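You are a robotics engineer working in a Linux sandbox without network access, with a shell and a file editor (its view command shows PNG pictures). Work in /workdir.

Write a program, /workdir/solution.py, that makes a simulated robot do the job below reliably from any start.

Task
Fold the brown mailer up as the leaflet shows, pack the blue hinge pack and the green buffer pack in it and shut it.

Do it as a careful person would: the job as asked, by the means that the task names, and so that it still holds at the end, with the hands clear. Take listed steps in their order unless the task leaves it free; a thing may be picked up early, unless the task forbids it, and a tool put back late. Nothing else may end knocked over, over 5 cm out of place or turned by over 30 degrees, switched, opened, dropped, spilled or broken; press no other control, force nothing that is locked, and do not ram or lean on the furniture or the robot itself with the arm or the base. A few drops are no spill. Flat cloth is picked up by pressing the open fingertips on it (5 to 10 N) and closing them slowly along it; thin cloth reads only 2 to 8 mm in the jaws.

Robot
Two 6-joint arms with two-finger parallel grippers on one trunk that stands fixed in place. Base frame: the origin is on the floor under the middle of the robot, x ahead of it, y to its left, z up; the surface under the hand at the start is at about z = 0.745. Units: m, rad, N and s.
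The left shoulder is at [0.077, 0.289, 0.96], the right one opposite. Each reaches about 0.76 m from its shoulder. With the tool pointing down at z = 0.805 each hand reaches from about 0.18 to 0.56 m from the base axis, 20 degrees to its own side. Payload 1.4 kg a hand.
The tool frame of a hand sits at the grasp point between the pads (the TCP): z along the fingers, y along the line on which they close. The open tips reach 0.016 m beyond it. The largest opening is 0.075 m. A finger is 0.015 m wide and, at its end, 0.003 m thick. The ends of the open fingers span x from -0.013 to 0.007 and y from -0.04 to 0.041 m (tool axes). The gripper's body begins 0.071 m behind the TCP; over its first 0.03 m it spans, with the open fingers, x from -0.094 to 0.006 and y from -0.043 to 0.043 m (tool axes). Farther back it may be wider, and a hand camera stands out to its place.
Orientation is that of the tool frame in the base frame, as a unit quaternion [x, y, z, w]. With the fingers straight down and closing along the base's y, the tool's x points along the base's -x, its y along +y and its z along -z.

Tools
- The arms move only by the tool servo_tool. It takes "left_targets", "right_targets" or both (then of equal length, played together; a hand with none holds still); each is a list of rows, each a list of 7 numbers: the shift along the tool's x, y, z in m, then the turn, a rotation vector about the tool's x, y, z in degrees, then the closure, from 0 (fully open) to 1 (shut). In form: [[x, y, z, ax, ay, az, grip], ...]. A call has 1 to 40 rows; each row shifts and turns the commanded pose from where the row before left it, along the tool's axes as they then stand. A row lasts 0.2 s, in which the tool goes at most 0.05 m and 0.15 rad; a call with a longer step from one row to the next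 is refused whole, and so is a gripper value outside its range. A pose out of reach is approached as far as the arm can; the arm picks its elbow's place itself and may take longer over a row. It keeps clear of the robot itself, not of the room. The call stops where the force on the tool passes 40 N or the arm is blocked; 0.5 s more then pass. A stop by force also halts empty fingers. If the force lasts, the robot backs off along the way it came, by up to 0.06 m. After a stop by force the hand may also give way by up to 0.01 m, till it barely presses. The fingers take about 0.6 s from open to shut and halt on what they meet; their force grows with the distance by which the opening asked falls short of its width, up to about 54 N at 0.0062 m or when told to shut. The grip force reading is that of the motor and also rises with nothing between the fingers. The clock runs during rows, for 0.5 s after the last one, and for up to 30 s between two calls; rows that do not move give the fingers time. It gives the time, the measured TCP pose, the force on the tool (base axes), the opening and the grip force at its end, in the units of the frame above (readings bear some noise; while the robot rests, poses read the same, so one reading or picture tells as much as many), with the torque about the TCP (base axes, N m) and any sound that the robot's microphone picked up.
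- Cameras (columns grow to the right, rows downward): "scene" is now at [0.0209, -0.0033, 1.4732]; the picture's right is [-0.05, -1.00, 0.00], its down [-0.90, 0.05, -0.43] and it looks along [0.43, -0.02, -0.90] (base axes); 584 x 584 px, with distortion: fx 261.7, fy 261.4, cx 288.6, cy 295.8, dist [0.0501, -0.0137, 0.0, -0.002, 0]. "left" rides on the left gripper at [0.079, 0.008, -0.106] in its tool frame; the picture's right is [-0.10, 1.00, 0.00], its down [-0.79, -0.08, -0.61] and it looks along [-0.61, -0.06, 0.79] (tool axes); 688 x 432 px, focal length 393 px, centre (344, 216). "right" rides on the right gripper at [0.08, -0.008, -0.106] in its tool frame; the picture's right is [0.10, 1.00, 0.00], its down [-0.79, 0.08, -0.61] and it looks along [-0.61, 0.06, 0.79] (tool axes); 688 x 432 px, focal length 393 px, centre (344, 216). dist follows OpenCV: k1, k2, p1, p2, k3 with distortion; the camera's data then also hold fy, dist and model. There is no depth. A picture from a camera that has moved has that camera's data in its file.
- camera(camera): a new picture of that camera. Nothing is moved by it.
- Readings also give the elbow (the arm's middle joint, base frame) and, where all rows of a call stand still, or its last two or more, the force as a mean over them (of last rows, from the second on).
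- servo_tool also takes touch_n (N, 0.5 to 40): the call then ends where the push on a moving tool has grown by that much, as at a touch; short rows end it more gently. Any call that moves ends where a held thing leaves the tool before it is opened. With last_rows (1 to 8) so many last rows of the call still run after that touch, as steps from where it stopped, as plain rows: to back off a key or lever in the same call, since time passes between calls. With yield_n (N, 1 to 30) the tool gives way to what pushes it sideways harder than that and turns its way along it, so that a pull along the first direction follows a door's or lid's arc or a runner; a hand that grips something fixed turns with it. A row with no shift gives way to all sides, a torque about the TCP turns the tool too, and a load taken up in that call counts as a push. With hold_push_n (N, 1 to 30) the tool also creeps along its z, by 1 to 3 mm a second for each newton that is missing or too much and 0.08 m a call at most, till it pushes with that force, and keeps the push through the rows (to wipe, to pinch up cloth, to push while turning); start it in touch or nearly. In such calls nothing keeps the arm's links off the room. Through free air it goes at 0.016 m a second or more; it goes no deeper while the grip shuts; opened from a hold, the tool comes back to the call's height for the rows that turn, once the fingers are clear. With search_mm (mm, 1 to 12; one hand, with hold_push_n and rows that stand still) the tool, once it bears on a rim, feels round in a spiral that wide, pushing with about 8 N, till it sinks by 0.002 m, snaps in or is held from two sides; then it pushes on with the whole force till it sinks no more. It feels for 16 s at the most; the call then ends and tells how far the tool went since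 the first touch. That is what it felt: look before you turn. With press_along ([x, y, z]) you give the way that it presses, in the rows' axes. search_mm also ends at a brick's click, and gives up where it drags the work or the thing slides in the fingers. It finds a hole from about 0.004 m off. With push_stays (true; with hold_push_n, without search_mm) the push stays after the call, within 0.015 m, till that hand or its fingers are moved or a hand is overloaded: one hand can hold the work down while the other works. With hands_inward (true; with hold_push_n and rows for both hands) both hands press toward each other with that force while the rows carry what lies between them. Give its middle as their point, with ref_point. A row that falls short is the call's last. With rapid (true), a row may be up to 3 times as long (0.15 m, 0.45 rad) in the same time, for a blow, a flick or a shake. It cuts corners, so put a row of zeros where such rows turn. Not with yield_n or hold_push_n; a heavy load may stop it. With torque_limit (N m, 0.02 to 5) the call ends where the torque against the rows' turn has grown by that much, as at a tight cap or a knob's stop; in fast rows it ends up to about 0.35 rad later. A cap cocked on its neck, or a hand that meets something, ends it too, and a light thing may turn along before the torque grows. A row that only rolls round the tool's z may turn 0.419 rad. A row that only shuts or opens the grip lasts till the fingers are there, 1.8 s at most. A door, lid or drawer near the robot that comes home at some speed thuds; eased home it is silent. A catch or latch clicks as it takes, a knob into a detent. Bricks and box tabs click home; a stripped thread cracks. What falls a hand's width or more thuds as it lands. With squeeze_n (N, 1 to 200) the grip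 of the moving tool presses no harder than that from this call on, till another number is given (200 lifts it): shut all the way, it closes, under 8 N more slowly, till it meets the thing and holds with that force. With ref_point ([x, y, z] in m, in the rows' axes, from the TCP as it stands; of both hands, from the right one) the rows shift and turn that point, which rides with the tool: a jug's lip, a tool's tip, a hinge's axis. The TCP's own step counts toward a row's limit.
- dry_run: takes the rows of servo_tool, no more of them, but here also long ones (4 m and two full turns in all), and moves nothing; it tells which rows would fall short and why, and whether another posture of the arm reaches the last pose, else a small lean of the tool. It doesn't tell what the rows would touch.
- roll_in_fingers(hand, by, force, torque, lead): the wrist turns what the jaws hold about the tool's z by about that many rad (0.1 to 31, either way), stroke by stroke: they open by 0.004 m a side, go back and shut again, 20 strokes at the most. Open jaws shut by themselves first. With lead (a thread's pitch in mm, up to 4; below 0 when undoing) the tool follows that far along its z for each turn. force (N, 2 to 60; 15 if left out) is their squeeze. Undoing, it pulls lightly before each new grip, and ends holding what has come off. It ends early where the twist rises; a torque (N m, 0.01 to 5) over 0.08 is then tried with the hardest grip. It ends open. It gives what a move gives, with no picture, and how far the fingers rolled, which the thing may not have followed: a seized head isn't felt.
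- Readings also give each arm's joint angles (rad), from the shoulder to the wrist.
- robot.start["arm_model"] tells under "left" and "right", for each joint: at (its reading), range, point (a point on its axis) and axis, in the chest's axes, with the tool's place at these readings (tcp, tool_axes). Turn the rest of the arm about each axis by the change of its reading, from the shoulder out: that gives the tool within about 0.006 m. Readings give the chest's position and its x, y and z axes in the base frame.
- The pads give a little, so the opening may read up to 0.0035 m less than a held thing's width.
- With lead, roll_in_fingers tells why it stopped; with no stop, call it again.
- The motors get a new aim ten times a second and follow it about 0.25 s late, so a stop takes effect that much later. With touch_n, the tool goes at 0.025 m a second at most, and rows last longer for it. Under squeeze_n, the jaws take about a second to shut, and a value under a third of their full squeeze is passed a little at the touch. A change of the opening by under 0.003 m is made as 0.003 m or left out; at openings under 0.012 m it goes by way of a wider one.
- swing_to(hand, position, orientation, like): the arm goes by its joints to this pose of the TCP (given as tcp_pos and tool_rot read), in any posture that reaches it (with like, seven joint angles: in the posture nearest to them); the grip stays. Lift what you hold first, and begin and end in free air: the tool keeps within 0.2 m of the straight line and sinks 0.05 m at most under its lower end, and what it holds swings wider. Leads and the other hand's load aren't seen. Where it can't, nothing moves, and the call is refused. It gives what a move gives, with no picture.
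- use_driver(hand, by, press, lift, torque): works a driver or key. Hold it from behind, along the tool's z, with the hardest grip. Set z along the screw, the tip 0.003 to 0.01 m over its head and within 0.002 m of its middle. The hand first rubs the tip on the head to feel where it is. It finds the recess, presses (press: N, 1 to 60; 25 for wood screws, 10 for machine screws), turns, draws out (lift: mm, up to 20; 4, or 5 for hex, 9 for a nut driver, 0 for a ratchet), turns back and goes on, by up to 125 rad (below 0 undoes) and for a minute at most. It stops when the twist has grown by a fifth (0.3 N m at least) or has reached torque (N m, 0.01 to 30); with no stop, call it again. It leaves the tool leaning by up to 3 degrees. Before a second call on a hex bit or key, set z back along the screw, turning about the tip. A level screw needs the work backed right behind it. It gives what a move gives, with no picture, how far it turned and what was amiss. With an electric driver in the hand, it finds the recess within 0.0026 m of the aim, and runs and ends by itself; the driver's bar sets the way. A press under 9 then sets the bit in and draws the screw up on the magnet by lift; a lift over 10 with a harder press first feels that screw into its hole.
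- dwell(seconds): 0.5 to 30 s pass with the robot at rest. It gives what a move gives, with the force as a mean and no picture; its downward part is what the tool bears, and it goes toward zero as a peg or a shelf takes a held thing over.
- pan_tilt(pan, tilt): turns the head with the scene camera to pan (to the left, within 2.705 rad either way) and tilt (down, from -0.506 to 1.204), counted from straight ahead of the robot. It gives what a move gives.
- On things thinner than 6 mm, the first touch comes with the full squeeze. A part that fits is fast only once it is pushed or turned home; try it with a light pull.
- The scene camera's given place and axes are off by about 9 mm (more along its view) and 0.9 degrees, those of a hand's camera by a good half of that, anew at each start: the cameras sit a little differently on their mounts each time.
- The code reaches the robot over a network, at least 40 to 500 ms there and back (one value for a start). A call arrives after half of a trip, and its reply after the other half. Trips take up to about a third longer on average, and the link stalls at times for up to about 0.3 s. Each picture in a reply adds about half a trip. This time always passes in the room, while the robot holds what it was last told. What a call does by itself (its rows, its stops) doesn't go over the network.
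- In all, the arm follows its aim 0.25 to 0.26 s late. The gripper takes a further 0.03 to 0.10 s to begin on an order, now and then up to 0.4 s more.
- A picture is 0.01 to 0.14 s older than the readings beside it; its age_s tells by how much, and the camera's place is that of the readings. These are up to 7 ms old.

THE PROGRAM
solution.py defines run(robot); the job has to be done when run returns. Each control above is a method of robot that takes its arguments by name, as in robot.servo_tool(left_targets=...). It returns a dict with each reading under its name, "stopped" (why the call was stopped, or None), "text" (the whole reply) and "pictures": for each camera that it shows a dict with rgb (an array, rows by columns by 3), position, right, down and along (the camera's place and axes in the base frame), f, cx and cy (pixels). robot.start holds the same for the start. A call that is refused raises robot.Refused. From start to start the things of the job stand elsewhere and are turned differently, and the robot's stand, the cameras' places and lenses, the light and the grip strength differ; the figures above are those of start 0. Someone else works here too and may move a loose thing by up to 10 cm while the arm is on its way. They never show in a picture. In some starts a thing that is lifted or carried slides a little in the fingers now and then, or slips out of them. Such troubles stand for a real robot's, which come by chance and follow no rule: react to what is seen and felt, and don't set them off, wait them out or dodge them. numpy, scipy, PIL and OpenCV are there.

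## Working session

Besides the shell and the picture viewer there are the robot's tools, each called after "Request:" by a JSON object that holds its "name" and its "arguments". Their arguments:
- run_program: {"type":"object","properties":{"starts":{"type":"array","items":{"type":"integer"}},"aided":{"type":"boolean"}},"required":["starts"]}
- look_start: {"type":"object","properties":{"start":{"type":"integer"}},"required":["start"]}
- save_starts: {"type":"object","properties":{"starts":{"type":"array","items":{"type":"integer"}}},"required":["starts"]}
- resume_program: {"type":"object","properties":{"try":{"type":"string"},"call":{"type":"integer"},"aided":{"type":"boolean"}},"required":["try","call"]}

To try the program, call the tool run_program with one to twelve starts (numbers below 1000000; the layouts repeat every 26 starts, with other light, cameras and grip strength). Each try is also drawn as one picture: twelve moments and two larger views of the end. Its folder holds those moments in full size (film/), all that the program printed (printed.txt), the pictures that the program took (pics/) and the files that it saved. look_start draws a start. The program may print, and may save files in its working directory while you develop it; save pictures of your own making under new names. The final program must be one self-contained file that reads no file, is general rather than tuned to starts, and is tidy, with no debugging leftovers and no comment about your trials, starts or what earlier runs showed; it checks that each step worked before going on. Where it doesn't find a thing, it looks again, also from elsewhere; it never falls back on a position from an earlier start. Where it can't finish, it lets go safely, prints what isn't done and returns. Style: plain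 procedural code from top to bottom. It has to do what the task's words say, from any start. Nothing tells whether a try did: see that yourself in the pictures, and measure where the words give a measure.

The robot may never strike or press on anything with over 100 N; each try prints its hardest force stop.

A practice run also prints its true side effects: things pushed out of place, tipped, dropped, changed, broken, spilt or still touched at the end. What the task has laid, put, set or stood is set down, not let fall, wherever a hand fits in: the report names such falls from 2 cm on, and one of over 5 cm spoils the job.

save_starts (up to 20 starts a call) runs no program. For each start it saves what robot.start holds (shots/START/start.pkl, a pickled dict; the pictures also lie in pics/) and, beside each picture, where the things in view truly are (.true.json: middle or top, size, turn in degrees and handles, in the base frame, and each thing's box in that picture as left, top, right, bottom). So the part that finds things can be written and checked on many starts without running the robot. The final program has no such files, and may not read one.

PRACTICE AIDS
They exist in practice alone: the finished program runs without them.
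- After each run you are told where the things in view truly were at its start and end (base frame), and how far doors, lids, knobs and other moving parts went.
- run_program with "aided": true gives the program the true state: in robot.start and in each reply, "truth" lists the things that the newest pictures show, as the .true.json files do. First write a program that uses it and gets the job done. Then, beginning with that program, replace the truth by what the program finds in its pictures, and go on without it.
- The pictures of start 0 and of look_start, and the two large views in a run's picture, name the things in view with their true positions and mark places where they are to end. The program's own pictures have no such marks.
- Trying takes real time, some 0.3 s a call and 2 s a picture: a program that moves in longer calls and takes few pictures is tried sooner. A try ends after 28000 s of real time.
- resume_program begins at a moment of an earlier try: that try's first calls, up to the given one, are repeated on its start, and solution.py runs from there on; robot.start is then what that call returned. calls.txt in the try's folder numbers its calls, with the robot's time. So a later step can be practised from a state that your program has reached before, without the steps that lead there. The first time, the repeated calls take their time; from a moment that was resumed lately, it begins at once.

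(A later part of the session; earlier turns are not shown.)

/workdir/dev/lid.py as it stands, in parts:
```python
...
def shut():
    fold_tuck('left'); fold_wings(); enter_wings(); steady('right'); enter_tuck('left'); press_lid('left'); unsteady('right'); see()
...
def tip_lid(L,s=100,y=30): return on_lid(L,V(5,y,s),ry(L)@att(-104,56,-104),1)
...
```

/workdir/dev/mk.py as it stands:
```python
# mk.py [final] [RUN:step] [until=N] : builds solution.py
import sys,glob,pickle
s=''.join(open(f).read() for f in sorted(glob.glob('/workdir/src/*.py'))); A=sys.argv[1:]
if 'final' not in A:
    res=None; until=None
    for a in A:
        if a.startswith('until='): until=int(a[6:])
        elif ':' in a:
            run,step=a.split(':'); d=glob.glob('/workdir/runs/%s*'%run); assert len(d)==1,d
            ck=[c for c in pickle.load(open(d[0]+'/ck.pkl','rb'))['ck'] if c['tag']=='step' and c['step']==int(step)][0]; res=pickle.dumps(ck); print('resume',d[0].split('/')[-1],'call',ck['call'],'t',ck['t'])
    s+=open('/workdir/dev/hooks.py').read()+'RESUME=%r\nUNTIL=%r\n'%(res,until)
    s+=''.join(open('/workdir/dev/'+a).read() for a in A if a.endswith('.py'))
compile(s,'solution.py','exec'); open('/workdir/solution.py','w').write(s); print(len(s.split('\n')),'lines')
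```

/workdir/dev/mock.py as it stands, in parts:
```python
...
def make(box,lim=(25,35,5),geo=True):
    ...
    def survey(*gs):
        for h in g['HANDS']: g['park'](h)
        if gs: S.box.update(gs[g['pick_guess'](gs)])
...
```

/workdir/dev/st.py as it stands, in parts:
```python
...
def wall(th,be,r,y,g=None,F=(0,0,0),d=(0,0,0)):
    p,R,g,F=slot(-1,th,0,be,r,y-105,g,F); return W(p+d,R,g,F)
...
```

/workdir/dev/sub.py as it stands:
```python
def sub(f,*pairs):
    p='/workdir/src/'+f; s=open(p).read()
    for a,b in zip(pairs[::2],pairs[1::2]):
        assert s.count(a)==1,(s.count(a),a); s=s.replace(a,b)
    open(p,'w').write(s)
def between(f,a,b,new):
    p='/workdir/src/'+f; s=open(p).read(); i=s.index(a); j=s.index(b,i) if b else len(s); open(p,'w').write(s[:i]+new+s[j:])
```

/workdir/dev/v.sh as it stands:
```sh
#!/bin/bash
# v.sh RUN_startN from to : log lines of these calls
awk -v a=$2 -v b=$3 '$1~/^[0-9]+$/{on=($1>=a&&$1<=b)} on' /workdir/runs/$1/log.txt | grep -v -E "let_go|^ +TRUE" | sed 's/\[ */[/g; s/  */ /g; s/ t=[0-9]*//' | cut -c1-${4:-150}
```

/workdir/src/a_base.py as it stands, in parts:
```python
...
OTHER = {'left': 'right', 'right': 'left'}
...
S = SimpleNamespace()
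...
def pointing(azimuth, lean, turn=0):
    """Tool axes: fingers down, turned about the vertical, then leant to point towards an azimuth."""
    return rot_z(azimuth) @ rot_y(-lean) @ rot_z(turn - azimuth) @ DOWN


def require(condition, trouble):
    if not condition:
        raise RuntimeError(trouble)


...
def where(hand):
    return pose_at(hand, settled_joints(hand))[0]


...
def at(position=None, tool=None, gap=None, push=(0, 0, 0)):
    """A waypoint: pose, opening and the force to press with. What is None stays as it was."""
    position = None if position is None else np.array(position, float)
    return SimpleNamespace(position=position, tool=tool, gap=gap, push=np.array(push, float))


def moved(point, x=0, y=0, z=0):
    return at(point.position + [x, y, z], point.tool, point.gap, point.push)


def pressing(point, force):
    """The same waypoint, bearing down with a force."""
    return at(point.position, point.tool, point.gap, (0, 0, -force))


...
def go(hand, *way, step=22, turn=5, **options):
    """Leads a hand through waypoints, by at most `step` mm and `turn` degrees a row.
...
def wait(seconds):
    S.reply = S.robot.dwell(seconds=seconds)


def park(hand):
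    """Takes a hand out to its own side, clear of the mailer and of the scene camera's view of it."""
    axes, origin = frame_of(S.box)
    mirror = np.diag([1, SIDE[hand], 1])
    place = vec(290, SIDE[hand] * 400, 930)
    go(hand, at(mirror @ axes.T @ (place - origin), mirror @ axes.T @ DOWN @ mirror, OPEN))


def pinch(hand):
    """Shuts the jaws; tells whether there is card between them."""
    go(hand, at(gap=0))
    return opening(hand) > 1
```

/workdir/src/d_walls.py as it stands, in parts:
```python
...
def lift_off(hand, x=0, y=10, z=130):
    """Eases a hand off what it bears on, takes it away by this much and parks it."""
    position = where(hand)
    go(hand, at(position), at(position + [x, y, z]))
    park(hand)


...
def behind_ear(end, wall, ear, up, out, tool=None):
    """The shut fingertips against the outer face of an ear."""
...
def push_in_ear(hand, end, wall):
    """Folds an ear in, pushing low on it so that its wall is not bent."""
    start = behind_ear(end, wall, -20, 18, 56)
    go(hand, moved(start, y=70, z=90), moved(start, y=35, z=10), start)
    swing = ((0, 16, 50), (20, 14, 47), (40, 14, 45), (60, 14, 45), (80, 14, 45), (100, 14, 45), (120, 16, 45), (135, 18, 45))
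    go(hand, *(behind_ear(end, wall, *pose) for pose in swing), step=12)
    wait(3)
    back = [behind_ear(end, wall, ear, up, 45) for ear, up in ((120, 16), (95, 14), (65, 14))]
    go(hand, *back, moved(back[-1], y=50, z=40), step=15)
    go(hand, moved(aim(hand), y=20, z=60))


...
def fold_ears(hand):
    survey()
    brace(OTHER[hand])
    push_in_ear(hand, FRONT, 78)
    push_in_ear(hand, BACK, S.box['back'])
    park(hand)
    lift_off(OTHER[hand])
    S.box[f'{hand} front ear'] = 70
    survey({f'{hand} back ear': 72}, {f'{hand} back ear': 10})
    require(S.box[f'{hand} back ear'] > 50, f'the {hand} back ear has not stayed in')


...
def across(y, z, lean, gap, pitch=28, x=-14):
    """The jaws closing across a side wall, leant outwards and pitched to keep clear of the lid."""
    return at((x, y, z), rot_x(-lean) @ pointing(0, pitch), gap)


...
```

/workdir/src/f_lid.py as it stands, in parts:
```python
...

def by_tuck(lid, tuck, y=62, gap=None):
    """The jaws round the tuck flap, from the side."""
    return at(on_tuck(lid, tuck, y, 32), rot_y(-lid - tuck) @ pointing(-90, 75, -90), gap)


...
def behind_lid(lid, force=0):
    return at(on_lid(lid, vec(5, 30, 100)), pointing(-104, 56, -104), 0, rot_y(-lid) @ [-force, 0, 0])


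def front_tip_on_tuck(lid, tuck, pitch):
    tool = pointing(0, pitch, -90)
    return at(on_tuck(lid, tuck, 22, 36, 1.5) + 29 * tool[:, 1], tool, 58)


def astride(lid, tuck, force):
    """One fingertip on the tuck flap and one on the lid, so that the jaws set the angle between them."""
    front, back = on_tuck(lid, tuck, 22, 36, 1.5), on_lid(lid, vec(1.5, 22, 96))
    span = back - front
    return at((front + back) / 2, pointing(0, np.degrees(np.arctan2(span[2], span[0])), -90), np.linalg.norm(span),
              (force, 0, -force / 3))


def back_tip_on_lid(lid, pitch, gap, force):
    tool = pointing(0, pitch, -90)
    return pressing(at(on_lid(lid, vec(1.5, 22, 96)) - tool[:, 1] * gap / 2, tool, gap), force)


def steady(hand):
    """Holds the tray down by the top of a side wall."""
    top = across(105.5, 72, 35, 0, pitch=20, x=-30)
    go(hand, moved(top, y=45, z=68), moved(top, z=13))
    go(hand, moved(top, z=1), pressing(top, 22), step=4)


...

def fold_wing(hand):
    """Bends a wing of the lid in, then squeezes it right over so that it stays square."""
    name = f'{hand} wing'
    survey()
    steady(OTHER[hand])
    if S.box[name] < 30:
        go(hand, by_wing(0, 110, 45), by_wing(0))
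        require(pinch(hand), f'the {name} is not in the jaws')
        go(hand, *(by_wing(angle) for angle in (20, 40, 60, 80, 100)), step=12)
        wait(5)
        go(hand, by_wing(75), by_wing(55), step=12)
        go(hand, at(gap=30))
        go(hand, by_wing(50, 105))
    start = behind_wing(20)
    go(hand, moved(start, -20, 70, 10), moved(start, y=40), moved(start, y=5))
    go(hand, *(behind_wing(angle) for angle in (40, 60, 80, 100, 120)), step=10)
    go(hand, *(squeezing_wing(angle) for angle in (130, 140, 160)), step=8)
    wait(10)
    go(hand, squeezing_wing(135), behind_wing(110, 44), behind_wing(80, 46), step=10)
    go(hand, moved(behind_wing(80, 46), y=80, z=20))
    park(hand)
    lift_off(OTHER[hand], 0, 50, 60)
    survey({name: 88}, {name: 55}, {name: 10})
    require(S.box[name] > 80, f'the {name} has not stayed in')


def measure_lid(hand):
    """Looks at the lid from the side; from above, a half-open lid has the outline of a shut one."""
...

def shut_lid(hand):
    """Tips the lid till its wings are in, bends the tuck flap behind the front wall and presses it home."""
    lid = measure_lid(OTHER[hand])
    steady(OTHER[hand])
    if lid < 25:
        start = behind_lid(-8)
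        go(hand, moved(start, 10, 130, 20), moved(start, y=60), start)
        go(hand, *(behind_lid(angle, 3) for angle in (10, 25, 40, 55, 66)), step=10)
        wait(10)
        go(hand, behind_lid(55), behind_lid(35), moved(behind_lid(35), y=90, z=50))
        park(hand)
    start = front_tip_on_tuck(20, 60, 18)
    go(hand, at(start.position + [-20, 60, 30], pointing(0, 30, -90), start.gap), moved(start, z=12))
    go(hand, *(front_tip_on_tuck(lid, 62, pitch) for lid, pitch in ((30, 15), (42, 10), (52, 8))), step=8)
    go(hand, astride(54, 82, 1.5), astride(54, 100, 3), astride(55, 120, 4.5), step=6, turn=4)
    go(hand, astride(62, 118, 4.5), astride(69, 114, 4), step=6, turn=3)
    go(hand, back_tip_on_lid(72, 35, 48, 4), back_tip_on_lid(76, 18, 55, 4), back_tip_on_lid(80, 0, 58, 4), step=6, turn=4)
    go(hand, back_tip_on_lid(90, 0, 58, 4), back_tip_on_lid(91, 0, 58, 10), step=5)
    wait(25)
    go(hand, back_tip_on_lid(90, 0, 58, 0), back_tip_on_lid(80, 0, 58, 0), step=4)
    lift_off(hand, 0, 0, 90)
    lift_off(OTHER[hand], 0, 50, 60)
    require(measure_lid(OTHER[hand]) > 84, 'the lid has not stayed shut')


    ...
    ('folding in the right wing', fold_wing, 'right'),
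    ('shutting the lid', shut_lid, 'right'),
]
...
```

View /workdir/start0/pics/000_scene.png

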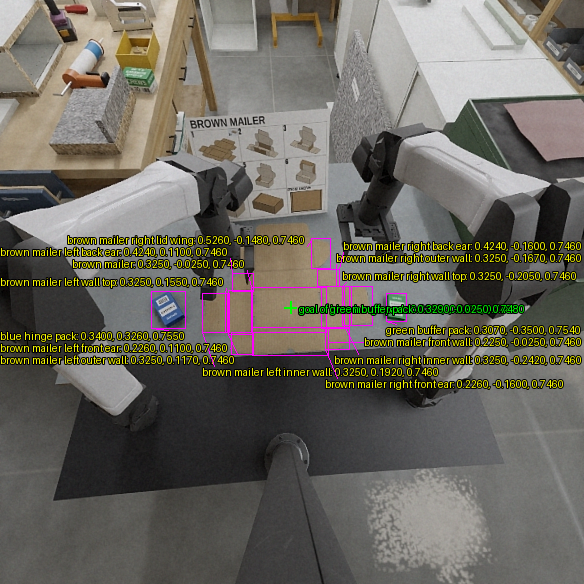

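```bash
cd /workdir; for d in runs/054* runs/055*; do echo "## $d"; awk '/^== STEP/{s=$3} s==3||s==4' $d/log.txt | grep -E "push_in_ear:(5|8)|SURVEY fold_ears:8" | sed 's/\[ */[/g; s/  */ /g; s/ t=[0-9]*//; s/op 0 | box [^]]*] *[-0-9]*//' | cut -c1-110 | awk 'NR==3||NR==4||NR==8||NR==9'; grep -E "raise_back_wall:8|wait 28" $d/log.txt | sed 's/.*|//' | head -2 | tr '\n' ' '; grep -A1 "SURVEY crease_front_wall:16" $d/log.txt | tail -1; done; ls /workdir /workdir/dev
```

```text
## runs/054_start2
118 l push_in_ear:5 [36 78 24] e [-1 2 -3] 1 F [-3 2 1]  B=74 lbe=130
120 l push_in_ear:8 [33 178 63] e [1 0 -1] 0 F [0 0 -1]  lbe=74
139 r push_in_ear:5 [36 79 28] e [-2 3 -1] 0 F [-2 -2 2]  rbe=129
141 r push_in_ear:8 [33 180 67] e [-1 2 1] 0 F [0 0 -1]  rbe=73
 box [98 -6  6] -1 TILT 5 B=140 F=5 lbe=-12  box [-1 -7  5] -1 TILT 4 B=142 ## runs/054_start7
168 l push_in_ear:5 [35 79 27] e [-2 3 0] 0 F [-1 2 2]  B=74 lbe=130
170 l push_in_ear:8 [30 180 64] e [-2 2 0] 0 F [0 0 -1]  lbe=74
189 r push_in_ear:5 [36 81 25] e [-2 4 -3] 1 F [-2 -2 0]  rbe=128
191 r push_in_ear:8 [34 182 66] e [1 4 0] 0 F [0 0 0]  rbe=72
 box [94  3  5] 1 TILT 4 B=140 F=4 rbe=-13  box [-4  3  4] 1 TILT 3 B=142 ## runs/055_start0
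114 l push_in_ear:5 [36 77 27] e [-1 0 0] 1 F [-3 2 2]  B=73 lbe=132
116 l push_in_ear:8 [33 179 65] e [1 1 1] 0 F [1 0 -2]  lbe=74
135 r push_in_ear:5 [36 78 30] e [-2 1 1] 1 F [-2 -1 1]  rbe=128
137 r push_in_ear:8 [35 178 69] e [1 -1 2] 0 F [1 1 -1]  rbe=73
 box [86 -7  7] -1 TILT 6 B=140 F=6 lbe=-13  box [-4 -7  6] -1 TILT 4 B=142 F=4       TRUE box [1 1 0] 0 B=77 F=82 lbe=6 lfe=-1 rbe=-1 rfe=-1
## runs/055_start1
125 l push_in_ear:5 [35 79 24] e [-2 3 -3] 1 F [-2 1 1]  B=74 lbe=130
127 l push_in_ear:8 [31 178 63] e [-1 0 -1] 0 F [-1 0 -1]  lbe=74
146 r push_in_ear:5 [35 76 27] e [-3 0 -2] 1 F [-1 0 2]  rbe=130
148 r push_in_ear:8 [33 178 65] e [0 0 0] 1 F [0 0 -1]  rbe=74
 box [88 -5  7] -2 TILT 5 B=140 F=5 lbe=-12  box [-8 -5  5] -1 TILT 4 B=142 rbe=-12       TRUE box [-1  1  0] 0 B=77 F=81 lbe=7 lfe=-1 rbe=-1 rfe=-1
## runs/055_start12
121 l push_in_ear:5 [36 76 21] e [-1 0 -6] 1 F [-1 2 0]  lbe=134
123 l push_in_ear:8 [34 179 64] e [2 1 0] 0 F [-2 -1 1]  lbe=77
142 r push_in_ear:5 [36 79 25] e [-1 3 -2] 0 F [-2 -1 0]  B=74 rbe=130
144 r push_in_ear:8 [29 179 63] e [-3 1 -2] 0 F [2 1 -2]  rbe=74
 box [82  6  6] 3 TILT 5 B=140 F=5 rbe=-14  box [-12   6   5] 3 TILT 4 B=143       TRUE box [1 0 0] 0 B=76 F=82 lbe=-1 lfe=-1 rbe=6 rfe=-1
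## runs/055_start13
125 l push_in_ear:5 [30 74 23] e [-7 -2 -4] 2 F [-3 1 0]  B=35 lbe=95
127 l push_in_ear:8 [33 178 64] e [0 -1 -1] 0 F [-2 -2 1]  B=45 lbe=53
152 l push_in_ear:5 [48 76 35] e [-4 0 -3] 1 F [-2 1 2]  lbe=31
154 l push_in_ear:8 [46 178 76] e [0 0 -2] 0 F [1 2 0]  lbe=42
 box [95  4  6] 3 TILT 5 B=141 F=5 rbe=-15  box [-7  5  5] 3 TILT 4 B=143       TRUE box [-2 -2  0] 0 B=76 F=82 lbe=-1 lfe=-1 rbe=5 rfe=-1
## runs/055_start5
114 l push_in_ear:5 [36 78 28] e [-2 1 -1] 0 F [-3 0 1]  lbe=130
116 l push_in_ear:8 [33 177 67] e [0 -1 2] 0 F [0 -1 -1]  lbe=74
135 r push_in_ear:5 [34 78 25] e [-3 2 -4] 1 F [-2 -2 2]  rbe=130
137 r push_in_ear:8 [32 178 64] e [-1 0 -1] 0 F [1 0 -1]  rbe=74
 box [108   1   7] 1 TILT 5 B=140 F=5 rbe=-15  box [-8  1  6] 1 TILT 4 B=143       TRUE box [ 0 -3  0] 0 B=75 F=81 lI=1 lT=1 lbe=-1 lfe=-1 rbe=4 rfe=-1
## runs/055_start6
125 l push_in_ear:5 [36 78 26] e [-2 1 -2] 1 F [-2 3 2]  lbe=130
127 l push_in_ear:8 [31 179 64] e [-1 1 -1] 0 F [1 0 -1]  lbe=74
146 r push_in_ear:5 [38 78 28] e [0 2 -1] 0 F [-3 -1 2]  rbe=132
148 r push_in_ear:8 [33 177 64] e [0 -1 -2] 0 F [1 1 -1]  rbe=75
 box [89 -4  7] -2 TILT 5 B=140 F=5 lbe=-15  box [-8 -4  6] -2 TILT 4 B=142       TRUE box [0 1 0] -0 B=75 F=81 lbe=6 lfe=-1 rT=1 rbe=-1 rfe=-1
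/workdir:
dev
pics
runs
shots
solution.py
src
start0

/workdir/dev:
br.py
build.py
cal.py
cal0.py
cal1.py
cal2.py
cal3.py
chk.py
e1.py
e10.py
e11.py
e12.py
e13.py
e14.py
e15.py
e16.py
e17.py
e18.py
e2.py
e3.py
e4.py
e5.py
e6.py
e7.py
e8.py
e9.py
fit0.py
hist.py
hooks.py
kin.py
l.sh
ld.py
lib0.py
lib1.py
lib2.py
lid.py
logs.sh
mk.py
mock.py
mont.py
off.py
p1.py
plan.py
put.py
rect.py
reh.py
s.sh
see2.py
show.sh
st.py
sub.py
t1.py
t2.py
t3.py
t4.py
v.sh
vis.py
viz.py
```

```bash
cd /workdir; for d in runs/054* runs/055*; do echo "## $d"; grep -E "steady:4" $d/log.txt | sed 's/\[ */[/g; s/  */ /g; s/ t=[0-9]*//; s/steady:4//' | cut -c1-90 | head -5; done; grep -n "STEP 13" runs/055_start5/log.txt runs/055_start1/log.txt
```

```text
## runs/054_start2
345 r  [-40 114 63] e [-10 8 -9] 3 F [0 -1 23] op 0 | box [0 0 0] 0 
363 r  [-38 113 64] e [-8 7 -8] 3 F [-1 -1 22] op 0 | box [1 0 0] 0 
387 l  [-39 106 65] e [-9 1 -7] 2 F [1 0 23] op 0 | box [1 0 0] -0 lI=86 lT=94
411 l  [-39 106 65] e [-9 1 -7] 2 F [1 -1 23] op 0 | box [0 0 0] -0 
442 l  [-39 108 64] e [-9 2 -8] 2 F [-2 1 23] op 0 | box [0 0 0] -0 
## runs/054_start7
406 r  [-37 110 65] e [-7 4 -7] 2 F [0 1 22] op 0 | box [-1 0 0] -1 
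424 r  [-37 109 65] e [-7 4 -7] 2 F [0 1 22] op 0 | box [-1 1 0] -0 
448 l  [-38 108 65] e [-8 3 -7] 2 F [2 0 20] op 0 | box [-1 0 0] 0 
472 l  [-37 109 65] e [-7 3 -7] 2 F [1 -1 21] op 0 | box [-2 1 0] 1 
503 l  [-37 110 64] e [-7 4 -8] 2 F [2 0 21] op 0 | box [0 1 0] -0 
## runs/055_start0
340 r  [-39 110 63] e [-9 4 -9] 3 F [0 -1 23] op 0 | box [0 2 0] 0 
358 r  [-39 112 64] e [-9 6 -8] 3 F [2 -1 22] op 0 | box [0 2 0] 0 
382 l  [-39 110 64] e [-9 4 -8] 2 F [-1 0 22] op 0 | box [0 2 0] -0 lI=91 lT=89
409 l  [-40 110 62] e [-10 5 -10] 3 F [-1 2 23] op 0 | box [-1 2 0] -0 
## runs/055_start1
342 r  [-36 107 64] e [-6 1 -8] 2 F [-1 0 23] op 0 | box [1 0 0] -0 rI=87 rT=93
360 r  [-37 110 63] e [-7 4 -9] 3 F [-1 0 23] op 0 | box [1 0 0] 0 
384 l  [-40 107 64] e [-10 2 -8] 3 F [2 0 22] op 0 | box [1 0 0] -0 
411 l  [-40 106 65] e [-10 1 -7] 2 F [3 -3 19] op 0 | box [1 0 1] -0 
449 l  [-41 103 66] e [-11 -3 -6] 3 F [3 -1 21] op 0 | box [1 4 0] 1 
## runs/055_start12
347 r  [-39 109 63] e [-9 4 -9] 2 F [2 2 22] op 0 | box [1 -1 0] 0 rI=86 rT=95
365 r  [-39 110 64] e [-9 4 -8] 2 F [0 0 20] op 0 | box [2 -1 0] -0 
389 l  [-41 110 63] e [-11 4 -9] 2 F [-1 2 25] op 0 | box [1 -1 0] -1 
416 l  [-39 111 63] e [-9 5 -9] 2 F [-2 2 24] op 0 | box [1 -1 0] -0 
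## runs/055_start13
398 r  [-39 112 63] e [-9 6 -9] 2 F [1 1 22] op 0 | box [4 -3 0] 0 
415 r  [-40 112 63] e [-10 6 -9] 3 F [0 -1 21] op 0 | box [4 -3 0] 1 
432 r  [-40 111 64] e [-10 5 -8] 2 F [1 0 23] op 0 | box [5 -3 0] 1 
## runs/055_start5
324 r  [-36 112 64] e [-6 7 -8] 2 F [-2 -3 25] op 0 | box [-3 -4 0] -1 
342 r  [-36 112 64] e [-6 7 -8] 2 F [-2 -4 24] op 0 | box [-3 -3 0] -1 
366 l  [-40 110 63] e [-10 5 -9] 2 F [2 1 22] op 0 | box [-4 -3 0] -0 
393 l  [-39 109 65] e [-9 4 -7] 2 F [0 0 22] op 0 | box [-4 -4 0] 0 
430 l  [-39 109 63] e [-9 3 -9] 2 F [1 2 23] op 0 | box [-4 -4 0] -1 
## runs/055_start6
335 r  [-38 109 64] e [-8 4 -8] 2 F [1 -1 22] op 0 | box [-4 3 0] 0 
353 r  [-118 164 3] e [-88 59 -69] 24 F [0 0 1] op 0 | box [-4 3 0] -0 
383 r  [-92 132 9] e [-62 26 -63] 17 F [0 1 0] op 0 | box [-1 3 0] -0 
406 r  [-90 126 9] e [-60 21 -63] 16 F [0 -1 -1] op 0 | box [-1 3 0] -0 
runs/055_start5/log.txt:322:== STEP 13 shut_lid right call 385 t=965
runs/055_start1/log.txt:330:== STEP 13 shut_lid right call 403 t=961
```

```bash
cd /workdir; cat dev/chk.py dev/ld.py dev/mock.py; sed -n 1,200p dev/viz.py | head -60
```

```text
import sys; sys.path.insert(0,'/workdir/dev')
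import numpy as np, off, viz
from scipy.spatial import ConvexHull
def hulls(op):
    return [ConvexHull(g).equations for g in viz.gripper(op)]
def pan_pts():
    out={}
    import cv2
    for n,(_,_,_,poly) in viz.PAN.items():
        P=np.array(poly,float); pts=[]
        for a,b in zip(P,np.roll(P,-1,0)): pts+=[a+(b-a)*t for t in np.arange(0,1,2/np.linalg.norm(b-a))]
        for x in np.arange(P[:,0].min(),P[:,0].max(),4):
            for y in np.arange(P[:,1].min(),P[:,1].max(),4):
                if cv2.pointPolygonTest(P.astype('float32'),(float(x),float(y)),False)>0: pts.append((x,y))
        out[n]=np.c_[np.array(pts),np.zeros(len(pts))]
    return out
PTS=pan_pts()
def placed(ang):
    T={};out={}
    for n,(par,piv,ax,poly) in viz.PAN.items():
        R,t=T[par] if par else (np.eye(3),np.array([0,0,1.5])); r=viz.rotv(np.r_[ax,0]*np.radians(ang.get(n,0))); p=np.r_[piv,0.]
        T[n]=(R@r,R@(p-r@p)+t); out[n]=PTS[n]@T[n][0].T+T[n][1]
    return out
def clear(p,R,op,ang,lim=12):
    H=hulls(op); res={}
    for n,P in placed(ang).items():
        Q=(P-p)@R; d=[(Q@E[:,:3].T+E[:,3]).max(1).min()-1.5 for E in H]; i=int(np.argmin(d))
        if d[i]<lim: res[n]='%.0f%s'%(d[i],(['tip','f1','f2','f3','f4']*2+['rail','motor','mnt','cam'])[i])
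    return res
def clear2(G,ang,lim=12):
    res={}; names=['tip','f1','f2','f3','f4']*2+['rail','motor','mnt','cam','WRIST','WRIST2','ARM']; H=[ConvexHull(x).equations for x in G]
    for n,P in placed(ang).items():
        d=[(P@E[:,:3].T+E[:,3]).max(1).min()-1.5 for E in H]; i=int(np.argmin(d))
        if d[i]<lim: res[n]='%.0f%s'%(d[i],names[i])
    return res
def parts(g,h,p,R,op,q):
    S=g['S']; P,A=g['fk'](h,q,True); P=(P-S.org)@S.Rb*1e3; A=A@S.Rb
    G=[x@R.T+p for x in viz.gripper(op)]; wc=p+R@[-44,0,-182]; d=(P[4]-wc)/np.linalg.norm(P[4]-wc)
    return G+[viz.cyl(wc+d*30,wc+d*88,31),viz.cyl(P[3]-A[3]*35,P[3]+A[3]*35,31),viz.cyl(P[3],P[2],28)]
def check(g,h,wps,angs=None,box=(375,0),yaw=0,show=True,labels=None,q0=None):
    S=g['S']; S.org=np.array([box[0],box[1],745])/1e3; S.Rb=g['rz'](yaw); q=g['QMID'].copy() if q0 is None else q0; op=75; worst=[0,0,999,999]; prev=None
    for i,w in enumerate(wps):
        p,R,gr,_=g['M'](h,w); p=np.array(p,float); op=op if gr is None else 75*(1-gr)
        if R is None: R=prev[1]
        if prev is None: prev=(p,g['DOWN'])
        for t in (.25,.5,.75,1): q,e=g['solve'](h,prev[0]+(p-prev[0])*t,prev[1]@g['rotv'](t*g['logr'](prev[1].T@R)),q)
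        prev=(p,R); G=parts(g,h,p,R,op,q); z=[x[:,2].min() for x in G]
        Wd=np.vstack([np.vstack([x,(x[:,None]+x[None]).reshape(-1,3)/2]) for x in G])@S.Rb.T+S.org*1e3
        d=np.maximum(np.maximum(Wd[:,0]-160,np.abs(Wd[:,2]-848)-18),np.abs(Wd[:,1])-350).min()
        worst=[max(worst[0],e[0]),max(worst[1],e[1]),min(worst[2],min(z[10:])),min(worst[3],d)]
        if show: print(labels[i] if labels else i,p.round(0),'err %.0f %.0f'%e,'q',np.degrees(q).round(0),'z fing %.0f body %.0f'%(min(z[:10]),min(z[10:])),'plate %.0f'%d,clear2(G,angs if isinstance(angs,dict) else angs[i]) if angs else '')
    return np.round(worst)
# loads the sources offline
import pickle,glob,json,numpy as np,cv2
np.set_printoptions(precision=1,suppress=True,linewidth=200)
def load():
    g={}; exec(compile(''.join(open(f).read() for f in sorted(glob.glob('/workdir/src/*.py'))),'src','exec'),g); return g
class Still:
    def __init__(s,start): s.start=start; s.pic=start['pictures']
    def camera(s,camera): return dict(pictures=s.pic)
def restore(g,run,step):
    """state at the beginning of a step of a run"""
    d=glob.glob('/workdir/runs/%s*'%run)[0]; ck=[c for c in pickle.load(open(d+'/ck.pkl','rb'))['ck'] if c['step']==step][0]; s,D=pickle.loads(ck['state']); vars(g['S']).update(s); return d,D
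def picture(g,d,name):
    p=json.load(open('%s/pics/%s.json'%(d,name))); p['rgb']=cv2.imread('%s/pics/%s.png'%(d,name))[...,::-1].copy(); cam=name.split('_')[1]
    g['S'].robot=Still(dict(pictures={cam:p})); return p
# offline rehearsal with a perfect robot: python errors, long rows, IK shortfalls, clearances
import sys; sys.path.insert(0,'/workdir/dev')
from ld import *; import viz
from scipy.spatial import cKDTree
def dense(G): return np.vstack([np.vstack([x,(x[:,None]+x[None]).reshape(-1,3)/2]) if len(x)<17 else np.vstack([x[:13]*t+x[13:]*(1-t) for t in np.linspace(0,1,9)]) for x in G])
def make(box,lim=(25,35,5),geo=True):
    g=load(); S=g['S']; st=pickle.load(open('/workdir/shots/0/start.pkl','rb')); trace=[]
    class Mock:
        start=st; Refused=KeyError; width=2; t=0
        def servo_tool(s,**kw):
            r=dict(S.reply,text='heard: click',stopped=None); k=3 if kw.get('rapid') else 1
            for h in g['HANDS']:
                a=S.arm[h]; r[h+'_joint angles']=np.insert(a.joints+g['PLAY']*a.way,2,0); r[h+'_opening']=max(a.gap,s.width)/1e3
                for row in kw.get(h+'_targets',[]):
                    s.t+=.2
                    if np.linalg.norm(row[:3])>.05*k or np.linalg.norm(row[3:6])>8.5*k: print('LONG ROW',h,np.round(row,3))
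            s.t+=.7
            return r
        def dwell(s,seconds): s.t+=seconds; return s.servo_tool()
    g['set_up'](Mock()); S.box=g['flat_blank'](*box[:2],745,box[2] if len(box)>2 else 0)
    def survey(*gs):
        for h in g['HANDS']: g['park'](h)
        if gs: S.box.update(gs[g['pick_guess'](gs)])
    g['survey']=survey; g['pick_guess']=lambda gs:0; jf=g['joints_for']; go=g['go']
    def joints_for(h,p,R,q):
        q=jf(h,p,R,q); pp,RR=g['pose_at'](h,q); trace.append((h,q,np.linalg.norm(p-pp),np.linalg.norm(g['rotation_vector'](R@RR.T)))); return q
    def parts(h,q,op):
        a=S.arm[h]; R=np.eye(3); t=a.chest; P=[];A=[]
        for ax,pt,d in zip(a.axes,a.points,q-a.home):
            P.append(R@pt+t);A.append(R@ax); r=g['rotation'](ax*np.degrees(d)); t=R@(pt-r@pt)+t; R=R@r
        p,R,_=g['forward'](h,q); wc=p+R@[-44,0,-182]; d=(P[4]-wc)/np.linalg.norm(P[4]-wc)
        return [x@R.T+p for x in viz.gripper(op)]+[viz.cyl(wc+d*30,wc+d*88,31),viz.cyl(P[3]-A[3]*35,P[3]+A[3]*35,31),viz.cyl(P[3],P[2],28)]
    def go2(h,*way,**kw):
        trace.clear(); op=S.arm[h].gap; go(h,*way,**kw); w=[999,999,999,0,0]; o=g['OTHER'][h]; f=sys._getframe(1)
        O=cKDTree(dense(parts(o,S.arm[o].joints,S.arm[o].gap))) if geo else None
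        for _,q,e0,e1 in trace[::2]+trace[-1:]:
            w[3:]=max(w[3],e0),max(w[4],e1)
            if not geo: continue
            C=parts(h,q,min(op,S.arm[h].gap)); A=dense(C); d=np.linalg.norm(np.maximum(0,np.c_[A[:,0]-160,np.abs(A[:,2]-848)-18,np.abs(A[:,1])-350]),axis=1).min()
            w[:3]=min(w[0],d),min(w[1],O.query(A)[0].min()),min(w[2],min(x[:,2].min() for x in C[10:])-745)
        if w[0]<lim[0] or w[1]<lim[1] or w[2]<lim[2] or w[3]>2 or w[4]>3: print(box,f.f_code.co_name,f.f_lineno-f.f_code.co_firstlineno,h,g['aim'](h).position.round(),'plate %.0f hands %.0f table %.0f ik %.0f %.0f'%tuple(w))
    g['joints_for']=joints_for; g['go']=go2
    return g
if __name__=='__main__':
  for box in eval(sys.argv[1]):
    g=make(box); S=g['S']; n=[0]
    for name,step,*a in g['STEPS'][1:]:
        n[0]=0
        def pg(gs):
            n[0]+=1
            return -1 if step.__name__=='fold_side_wall' and n[0]==1 else 0
        g['pick_guess']=pg; S.robot.width=2
        if step.__name__=='pack':
            c=[0]; S.robot.width=g['PACKS'][a[0]][0][0]; g['look']=lambda c:None
            g['place_in_tray']=lambda v,n:(c.__setitem__(0,c[0]+1),None if c[0]==1 else 1)[1]; g['find_pack']=lambda v,n:(340,330 if a[1]>0 else -300,20)
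        step(*a)
    print(box,'time %.0f'%S.robot.t)
import numpy as np,cv2,pickle,glob,sys
def rotv(v): return cv2.Rodrigues(np.asarray(v,float))[0]
def sym(p): return p+[(x,-y) for x,y in p[::-1]]
PAN={'base':(None,(0,0),(0,0),sym([(-66.5,108),(66.5,108)])),
 'F':('base',(-66.5,0),(0,1),sym([(-134,105),(-66.5,105)])),'B':('base',(66.5,0),(0,-1),sym([(66.5,105),(135,105)])),
 'Lid':('B',(135,0),(0,-1),sym([(135,97),(263,97)])),'Tuck':('Lid',(263,0),(0,-1),sym([(263,93),(303,93),(315,89),(322,81),(324,72)]))}
for c,s in (('l',1),('r',-1)):
    m=lambda P:[(x,s*y) for x,y in P]; ear=[(70,105),(70,161),(74,165),(117,165),(130,142),(132,105)]
    PAN[c+'fe']=('F',(0,s*105),(s,0),m([(-x,y) for x,y in ear])); PAN[c+'be']=('B',(0,s*105),(s,0),m(ear))
    PAN[c+'O']=('base',(0,s*108),(s,0),m([(-68,108),(-68,176),(68,176),(68,108)])); PAN[c+'T']=(c+'O',(0,s*176),(s,0),m([(-64,176),(-64,183),(64,183),(64,176)]))
    PAN[c+'I']=(c+'T',(0,s*183),(s,0),m([(-64,183),(-61.5,248),(61.5,248),(64,183)]))
    PAN[c+'W']=('Lid',(0,s*97),(s,0),m([(136,97),(146,122),(160,136),(175,146),(187,152),(200,155),(238,155),(256,97)]))
def panels(ang):
    T={};out={}
    for n,(par,piv,ax,poly) in PAN.items():
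        R,t=T[par] if par else (np.eye(3),np.array([0,0,1.5])); r=rotv(np.r_[ax,0]*np.radians(ang.get(n,0))); p=np.r_[piv,0.]
        T[n]=(R@r,R@(p-r@p)+t); out[n]=np.c_[poly,np.zeros(len(poly))]@T[n][0].T+T[n][1]
    return out
def boxp(x,y,z): return np.array([(a,b,c) for a in x for b in y for c in z],float)
def cyl(a,b,r):
    d=np.array(b,float)-a; d/=np.linalg.norm(d); u=np.cross(d,[.3,.5,.8]); u/=np.linalg.norm(u); v=np.cross(d,u)
    return np.array([np.array(e)+r*(np.cos(t)*u+np.sin(t)*v) for e in (a,b) for t in np.arange(0,6.28,.52)])
def gripper(op):
    G=[]; L=[(0,-7,3),(-25,-25,8),(-45,-45,15),(-56,-62,20),(-66,-94,26),(-83,-94,27)]
    for s in (1,-1):
        for (z0,x0,t0),(z1,x1,t1) in zip(L,L[1:]): G.append(np.vstack([boxp((x0,6),(s*op/2,s*(op/2+t0)),(z0,)),boxp((x1,6),(s*op/2,s*(op/2+t1)),(z1,))]))
    return G+[boxp((-94,6),(-45,45),(-83,-103)),cyl((-44,0,-103),(-44,0,-210),30),boxp((-15,75),(-5,5),(-128,-136)),boxp((68,96),(-20,20),(-116,-146))]
def scene(H):
    O=[]; c,yaw,_=H['box']; R=H['Rb'].T@rotv([0,0,np.radians(yaw)]); t=H['Rb'].T@(c-H['org'])*1e3; t[2]=0
    for n,P in panels(H['ang']).items(): O.append((P@R.T+t,(90,150,200)))
    w=lambda P:(np.array(P)-H['org'])@H['Rb']*1e3
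    for h,((p,Rh),op,(P,A)) in H['hand'].items():
        col=(200,90,40) if h=='left' else (60,60,200); P=w(P); A=A@H['Rb']
        O+=[(g@Rh.T+p,col) for g in gripper(op)]
        wc=p+Rh@[-44,0,-182]; d=(P[4]-wc)/np.linalg.norm(P[4]-wc)
        O+=[(cyl(wc+d*30,wc+d*88,31),col),(cyl(P[3]-A[3]*35,P[3]+A[3]*35,31),col),(cyl(P[3],P[2],28),col)]
    O.append((w(boxp((0,.16),(-.35,.35),(.83,.866))),(90,90,90)))
    return O
VIEWS={'front':([0,-1,0],[0,0,-1]),'left':([-1,0,0],[0,0,-1]),'top':([0,-1,0],[-1,0,0])}
def draw(H,title='',k=0.9,Wd=480,Ht=330):
    O=scene(H); ims=[]
    for n,(r,d) in VIEWS.items():
        A=np.array([r,d],float); im=np.full((Ht,Wd,3),255,'uint8'); c=np.array([Wd/2,Ht-20 if n!='top' else Ht/2+20]); dep=np.cross(r,d)
        if n!='top': cv2.line(im,(0,Ht-20),(Wd,Ht-20),(0,0,0),1)
        for P,col in sorted(O,key=lambda o:-(o[0]@dep).mean()):
            hull=cv2.convexHull(((P@A.T*k+c)*8).astype('int32')); o=im.copy(); cv2.fillConvexPoly(o,hull,col,cv2.LINE_AA,3)
            im=cv2.addWeighted(o,.3,im,.7,0); cv2.polylines(im,[hull],True,tuple(int(x*.6) for x in col),1,cv2.LINE_AA,3)
        cv2.putText(im,title+' '+n,(4,14),0,.45,(0,0,0),1); cv2.rectangle(im,(0,0),(Wd-1,Ht-1),(0,0,0)); ims.append(im)
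    return np.hstack(ims)
if __name__=='__main__':
    d=sorted(glob.glob('/workdir/runs/'+('' if sys.argv[1]=='last' else sys.argv[1])+'*'))[-1]; H=pickle.load(open(d+'/shots.pkl','rb'))['hist']
    cv2.imwrite('/tmp/m.png',np.vstack([draw(H[int(i)],'#%s %s'%(i,H[int(i)]['tag'])) for i in sys.argv[2:]]))
```

```bash
cd /workdir; dev/v.sh 055_start1 408 440 170; echo; dev/v.sh 055_start5 390 420 170; echo; dev/v.sh 055_start0 407 430 170
```

```text
409 LID 1 true 0.1
410 l steady:3 [-32 105 85] e [-2 0 0] 0 F [0 1 2] op 0 | box [1 0 0] -0 
411 l steady:4 [-40 106 65] e [-10 1 -7] 2 F [3 -3 19] op 0 | box [1 0 1] -0 
412 r shut_lid:6 [82 28 162] e [-3 -2 -6] 2 F [3 0 1] op 0 | box [1 0 1] -0 
413 r shut_lid:7 [-22 33 109] e [0 3 -6] 2 F [2 -1 1] op 0 | box [-67 6 0] -21 Lid=14
414 wait 10 | box [-68 6 0] -21 
415 r shut_lid:9 [14 118 206] e [1 -2 1] 0 F [-4 0 -2] op 0 | box [-69 6 0] -22 Lid=10
417 r shut_lid:12 [14 22 220] e [-1 0 1] 0 F [2 0 0] op 57 | box [-69 6 0] -22 
418 r shut_lid:13 [-31 15 154] e [8 -7 14] 3 F [1 0 3] op 57 | box [-69 6 0] -22 Lid=34 rW=86
419 r shut_lid:14 [-5 12 137] e [22 -10 20] 6 F [2 2 2] op 36 | box [-69 6 0] -22 Lid=42 rW=88
420 r shut_lid:15 [-21 6 110] e [17 -16 17] 6 F [0 0 4] op 39 | box [-69 6 0] -21 Lid=62
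421 r shut_lid:16 [-44 13 88] e [12 -9 -1] 3 F [0 -2 2] op 57 | box [-99 0 0] -24 Lid=68
422 r shut_lid:17 [-47 11 76] e [12 -11 6] 3 F [2 1 13] op 57 | box [-99 0 0] -24 Lid=86
423 wait 25 | box [-99 0 0] -24 
424 r shut_lid:19 [-50 19 91] e [6 -3 3] 1 F [1 0 0] op 57 | box [-100 0 0] -24 Lid=67
425 r lift_off:3 [-48 20 182] e [3 1 0] 1 F [-1 0 -2] op 57 | box [-100 0 0] -24 Lid=56
 ! 427 ["left hand out of reach, approached as far as the arm can: row 7 (row 7: the arm would meet the robot's body; short by 0.006 m and 0.052 rad)"]
427 l lift_off:3 [-127 157 2] e [0 0 0] 0 F [0 1 2] op 0 SHORT 78 | box [-100 0 0] -24 
428 l park:5 [-134 394 181] e [-2 1 -4] 1 F [-2 -1 0] op 75 | box [-100 0 0] -24 
429 l park:5 [-134 395 181] e [-2 2 -4] 1 F [-1 -1 0] op 75 | box [-100 0 0] -24 
 POOR FIT q=0.19 miss=677 extra=252
432 SURVEY measure_lid:2 at 322 6 -24.5 moved -106 -3 q=0.47 miss=278 extra=82 F=88 B=86 Lid=89 Tuck=50 lW=87 rW=82 
433 l measure_lid:3 [-2 239 157] e [-2 -1 -3] 1 F [-3 1 -1] op 75 | box [5 4 0] 1 
435 LID 61 true 56.0
435 FAILED the lid has not stayed shut

391 l park:5 [-128 402 188] e [-3 1 3] 0 F [0 0 0] op 74 | box [-4 -4 0] 0 
391 LID 1 true -0.1
392 l steady:3 [-33 106 83] e [-3 0 -2] 1 F [0 0 2] op 0 | box [-4 -4 0] 0 
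393 l steady:4 [-39 109 65] e [-9 4 -7] 2 F [0 0 22] op 0 | box [-4 -4 0] 0 
394 r shut_lid:6 [84 31 170] e [-1 1 2] 0 F [-2 -1 0] op 0 | box [-4 -4 0] 0 
395 r shut_lid:7 [-23 33 114] e [-1 3 -2] 1 F [3 0 2] op 0 | box [-11 -7 0] -5 Lid=62
396 wait 10 | box [-12 -7 0] -5 
397 r shut_lid:9 [12 122 204] e [-1 2 -1] 0 F [-3 1 0] op 0 | box [-12 -7 0] -5 Lid=38
399 r shut_lid:12 [12 24 219] e [-3 2 0] 0 F [-3 -3 -1] op 57 | box [-12 -7 0] -5 
400 r shut_lid:13 [-40 22 141] e [-1 0 2] 1 F [1 0 1] op 57 | box [-12 -7 0] -5 Lid=55 Tuck=58
401 r shut_lid:14 [-29 26 121] e [-2 4 4] 1 F [-3 1 2] op 37 | box [6 -4 0] 3 Lid=65 Tuck=93
402 r shut_lid:15 [-38 23 99] e [0 1 6] 1 F [-4 -2 5] op 40 | box [6 -3 0] 3 Lid=69
403 r shut_lid:16 [-59 24 82] e [-2 2 -7] 0 F [-1 -2 1] op 57 | box [6 -3 0] 3 Lid=83 Tuck=61
404 r shut_lid:17 [-59 24 73] e [-1 2 3] 0 F [-2 2 15] op 57 | box [6 -3 0] 3 Lid=87 Tuck=47
405 wait 25 | box [6 -3 0] 3 Tuck=42
406 r shut_lid:19 [-56 25 90] e [0 3 2] 1 F [1 0 0] op 57 | box [6 -3 0] 3 Lid=78 Tuck=49
407 r lift_off:3 [-57 28 180] e [0 3 0] 1 F [-2 -1 -1] op 57 | box [6 -3 0] 3 Lid=56
409 l lift_off:3 [-37 158 127] e [-1 0 1] 0 F [0 -1 -2] op 0 | box [6 -3 0] 3 
413 SURVEY measure_lid:2 at 427 1 4.0 moved 10 1 q=0.93 miss=26 extra=0 F=88 B=93 Lid=32 Tuck=54 lW=89 rW=88 
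414 l measure_lid:3 [-2 240 158] e [-2 0 -2] 0 F [-2 0 -2] op 75 | box [-4 -4 0] -1 
416 LID 53 true 55.7
416 FAILED the lid has not stayed shut

407 l park:5 [-136 398 186] e [-4 -1 1] 0 F [0 0 0] op 75 | box [-1 2 0] -0 
407 LID 3 true -0.3
408 l steady:3 [-33 106 86] e [-3 1 1] 0 F [0 1 1] op 0 | box [-1 2 0] -0 
409 l steady:4 [-40 110 62] e [-10 5 -10] 3 F [-1 2 23] op 0 | box [-1 2 0] -0 
410 r shut_lid:6 [88 28 168] e [2 -2 0] 0 F [4 0 0] op 0 | box [-1 2 0] -0 
411 r shut_lid:7 [-26 31 113] e [-3 1 -2] 1 F [3 1 2] op 0 | box [-2 1 0] -0 Lid=67
412 wait 10 | box [-2 1 0] -0 
413 r shut_lid:9 [17 120 211] e [4 0 6] 0 F [-3 1 0] op 0 | box [-2 1 0] -0 Lid=41
415 r shut_lid:12 [17 22 219] e [1 0 0] 0 F [-4 -4 -2] op 57 | box [-2 1 0] -0 
416 r shut_lid:13 [-38 22 141] e [1 0 1] 0 F [2 2 1] op 57 | box [-2 1 0] -0 Lid=56 Tuck=57
417 r shut_lid:14 [-30 25 118] e [-3 3 1] 1 F [-4 1 2] op 36 | box [3 2 0] 1 Lid=65 Tuck=105
418 r shut_lid:15 [-38 25 91] e [-1 3 -2] 1 F [-4 0 2] op 40 | box [3 2 0] 1 Lid=79 Tuck=102
419 r shut_lid:16 [-51 22 83] e [6 0 -5] 1 F [0 -2 2] op 56 | box [3 2 0] 1 Lid=83 Tuck=96
420 r shut_lid:17 [-52 20 69] e [6 -2 -1] 1 F [-1 -2 11] op 56 | box [3 2 0] 1 Lid=91 Tuck=89
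421 wait 25 | box [3 2 0] 1 
422 r shut_lid:19 [-56 26 90] e [0 4 2] 1 F [-2 0 -2] op 56 | box [3 2 0] 1 
423 r lift_off:3 [-53 28 185] e [3 2 5] 0 F [-1 0 -1] op 56 | box [3 2 0] 1 
425 l lift_off:3 [-39 160 126] e [0 1 3] 1 F [0 0 -1] op 0 | box [3 2 0] 1 
429 SURVEY measure_lid:2 at 423 2 0.7 moved 3 1 q=0.92 miss=4 extra=0 F=88 B=93 Lid=33 Tuck=55 lW=88 rW=88 
430 l measure_lid:3 [-1 239 161] e [-1 -1 1] 0 F [-3 1 -1] op 75 | box [0 1 0] -0 
```

```bash
cd /workdir; cp -r src /tmp/src_055; cat > /tmp/e.py <<'E'
import sys; sys.path.insert(0,'/workdir/dev')
from sub import *
between('f_lid.py','def steady(hand):','def fold_wing(hand):','''def steady(hand, x=-30):
    """Holds the tray down with one fingertip on the top of a side wall."""
    for y in (109, 105, 113):
        top = across(y, 69, 30, 12, pitch=20, x=x)
        go(hand, moved(top, y=45, z=70), moved(top, z=15))
        go(hand, moved(top, z=3), pressing(top, 7), step=4)
        if where(hand)[2] > 57:
            go(hand, pressing(top, 25))
        if where(hand)[2] > 50:
            return
        go(hand, at(where(hand)), at(where(hand) + [0, 20, 90]))
    raise RuntimeError(f'the {hand} hand slips off the side wall')


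def fold_tuck(hand):
    survey()
    steady(OTHER[hand])
    tuck = S.box['tuck']
    go(hand, by_tuck(0, tuck, 170, 45), by_tuck(0, tuck))
    require(pinch(hand), 'the tuck flap is not in the jaws')
    go(hand, *(by_tuck(-angle / 7, angle) for angle in range(20, 141, 20) if angle > tuck), step=12)
    wait(10)
    go(hand, by_tuck(-10, 115), by_tuck(-3, 95), by_tuck(3, 78), step=12)
    go(hand, at(gap=37))
    go(hand, by_tuck(0, 78, 170))
    park(hand)
    lift_off(OTHER[hand], 0, 50, 60)
    survey({'tuck': 75}, {'tuck': 45}, {'tuck': 10})
    require(S.box['tuck'] > 55, 'the tuck flap has not stayed bent')


''')
sub('f_lid.py','def by_tuck(lid, tuck, y=62,','def by_tuck(lid, tuck, y=66,')
sub('d_walls.py','''    swing = ((0, 16, 50), (20, 14, 47), (40, 14, 45), (60, 14, 45), (80, 14, 45), (100, 14, 45), (120, 16, 45), (135, 18, 45))
    go(hand, *(behind_ear(end, wall, *pose) for pose in swing), step=12)
    wait(3)
    back = [behind_ear(end, wall, ear, up, 45) for ear, up in ((120, 16), (95, 14), (65, 14))]
''','''    swing = ((0, 18, 50), (20, 18, 47), (40, 20, 45), (60, 22, 45), (80, 23, 45), (100, 23, 45), (120, 23, 45), (135, 23, 45))
    go(hand, *(behind_ear(end, wall, *pose) for pose in swing), step=12)
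    wait(3)
    back = [behind_ear(end, wall, ear, 23, 45) for ear in (120, 95, 65)]
''',"""    require(S.box[f'{hand} back ear'] > 50, f'the {hand} back ear has not stayed in')
""","""    require(S.box['back'] > 60, 'the back wall has fallen')
    require(S.box[f'{hand} back ear'] > 50, f'the {hand} back ear has not stayed in')
""")
E
python3 /tmp/e.py; cat > /tmp/m.py <<'E'
import sys; sys.path.insert(0,'/workdir/dev')
from mock import *
g=make((420,0)); S=g['S']; S.lead='left'; g['measure_lid']=lambda h:0 if not g.get('_n') and not g.__setitem__('_n',1) else 90
for name,step,*a in g['STEPS'][10:]: step(*a)
E
python3 /tmp/m.py
```

```text
(420, 0) fold_tuck 6 left [ 83.  66. 175.] plate 142 hands 192 table 90 ik 0 7
(420, 0) fold_tuck 8 left [ 28.  66. 203.] plate 123 hands 187 table 100 ik 0 4
(420, 0) shut_lid 6 right [ 85.  30. 168.] plate 153 hands 161 table 154 ik 0 6
```

```bash
cd /workdir; cat > /tmp/e.py <<'E'
import sys; sys.path.insert(0,'/workdir/dev')
from sub import *
between('f_lid.py','def shut_lid(hand):','''    go(hand, back_tip_on_lid(72''','''def tip_lid(hand):
    """Pushes the lid over till its wings are in the tray, so that it stays half shut."""
    survey(*({'lid': angle} for angle in (1, 20, 35)))
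    steady(OTHER[hand], 15)
    start = behind_lid(-8)
    go(hand, moved(start, 10, 130, 20), moved(start, y=60), start)
    go(hand, *(behind_lid(angle, 3) for angle in (10, 25, 40, 55, 66)), step=10)
    wait(10)
    go(hand, behind_lid(55), behind_lid(35), moved(behind_lid(35), y=90, z=50))
    park(hand)
    lift_off(OTHER[hand], 0, 50, 60)
    require(measure_lid(OTHER[hand]) > 25, 'the lid has not stayed tipped')


def shut_lid(hand):
    """Bends the tuck flap under, leads it down behind the front wall and presses the lid home."""
    survey()
    steady(OTHER[hand], -5)
    start = front_tip_on_tuck(20, 75, 18)
    go(hand, at(start.position + [-20, 60, 40], pointing(0, 30, -90), start.gap), moved(start, z=20))
    go(hand, *(front_tip_on_tuck(lid, 78, pitch) for lid, pitch in ((30, 15), (40, 12), (48, 10))), step=8)
    go(hand, astride(50, 90, 1), astride(50, 105, 2.5), astride(52, 122, 3.5), step=6, turn=4)
    go(hand, astride(62, 120, 3.5), astride(69, 116, 3), step=6, turn=3)
''')
sub('f_lid.py',"""    ('shutting the lid', shut_lid""","""    ('tipping the lid', tip_lid, 'right'),
    ('shutting the lid', shut_lid""")
E
python3 /tmp/e.py; sed -i 's/g\[.measure_lid.\]=.*/g["measure_lid"]=lambda h:90/' /tmp/m.py; python3 /tmp/m.py; python3 dev/mk.py 055_start6:10
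```

```text
(420, 0) fold_tuck 6 left [ 83.  66. 175.] plate 142 hands 192 table 90 ik 0 7
(420, 0) fold_tuck 8 left [ 28.  66. 203.] plate 123 hands 187 table 100 ik 0 4
(420, 0) tip_lid 5 right [ 85.  30. 168.] plate 153 hands 152 table 154 ik 0 6
resume 055_start6 call 330 t 777.5
1560 lines
```

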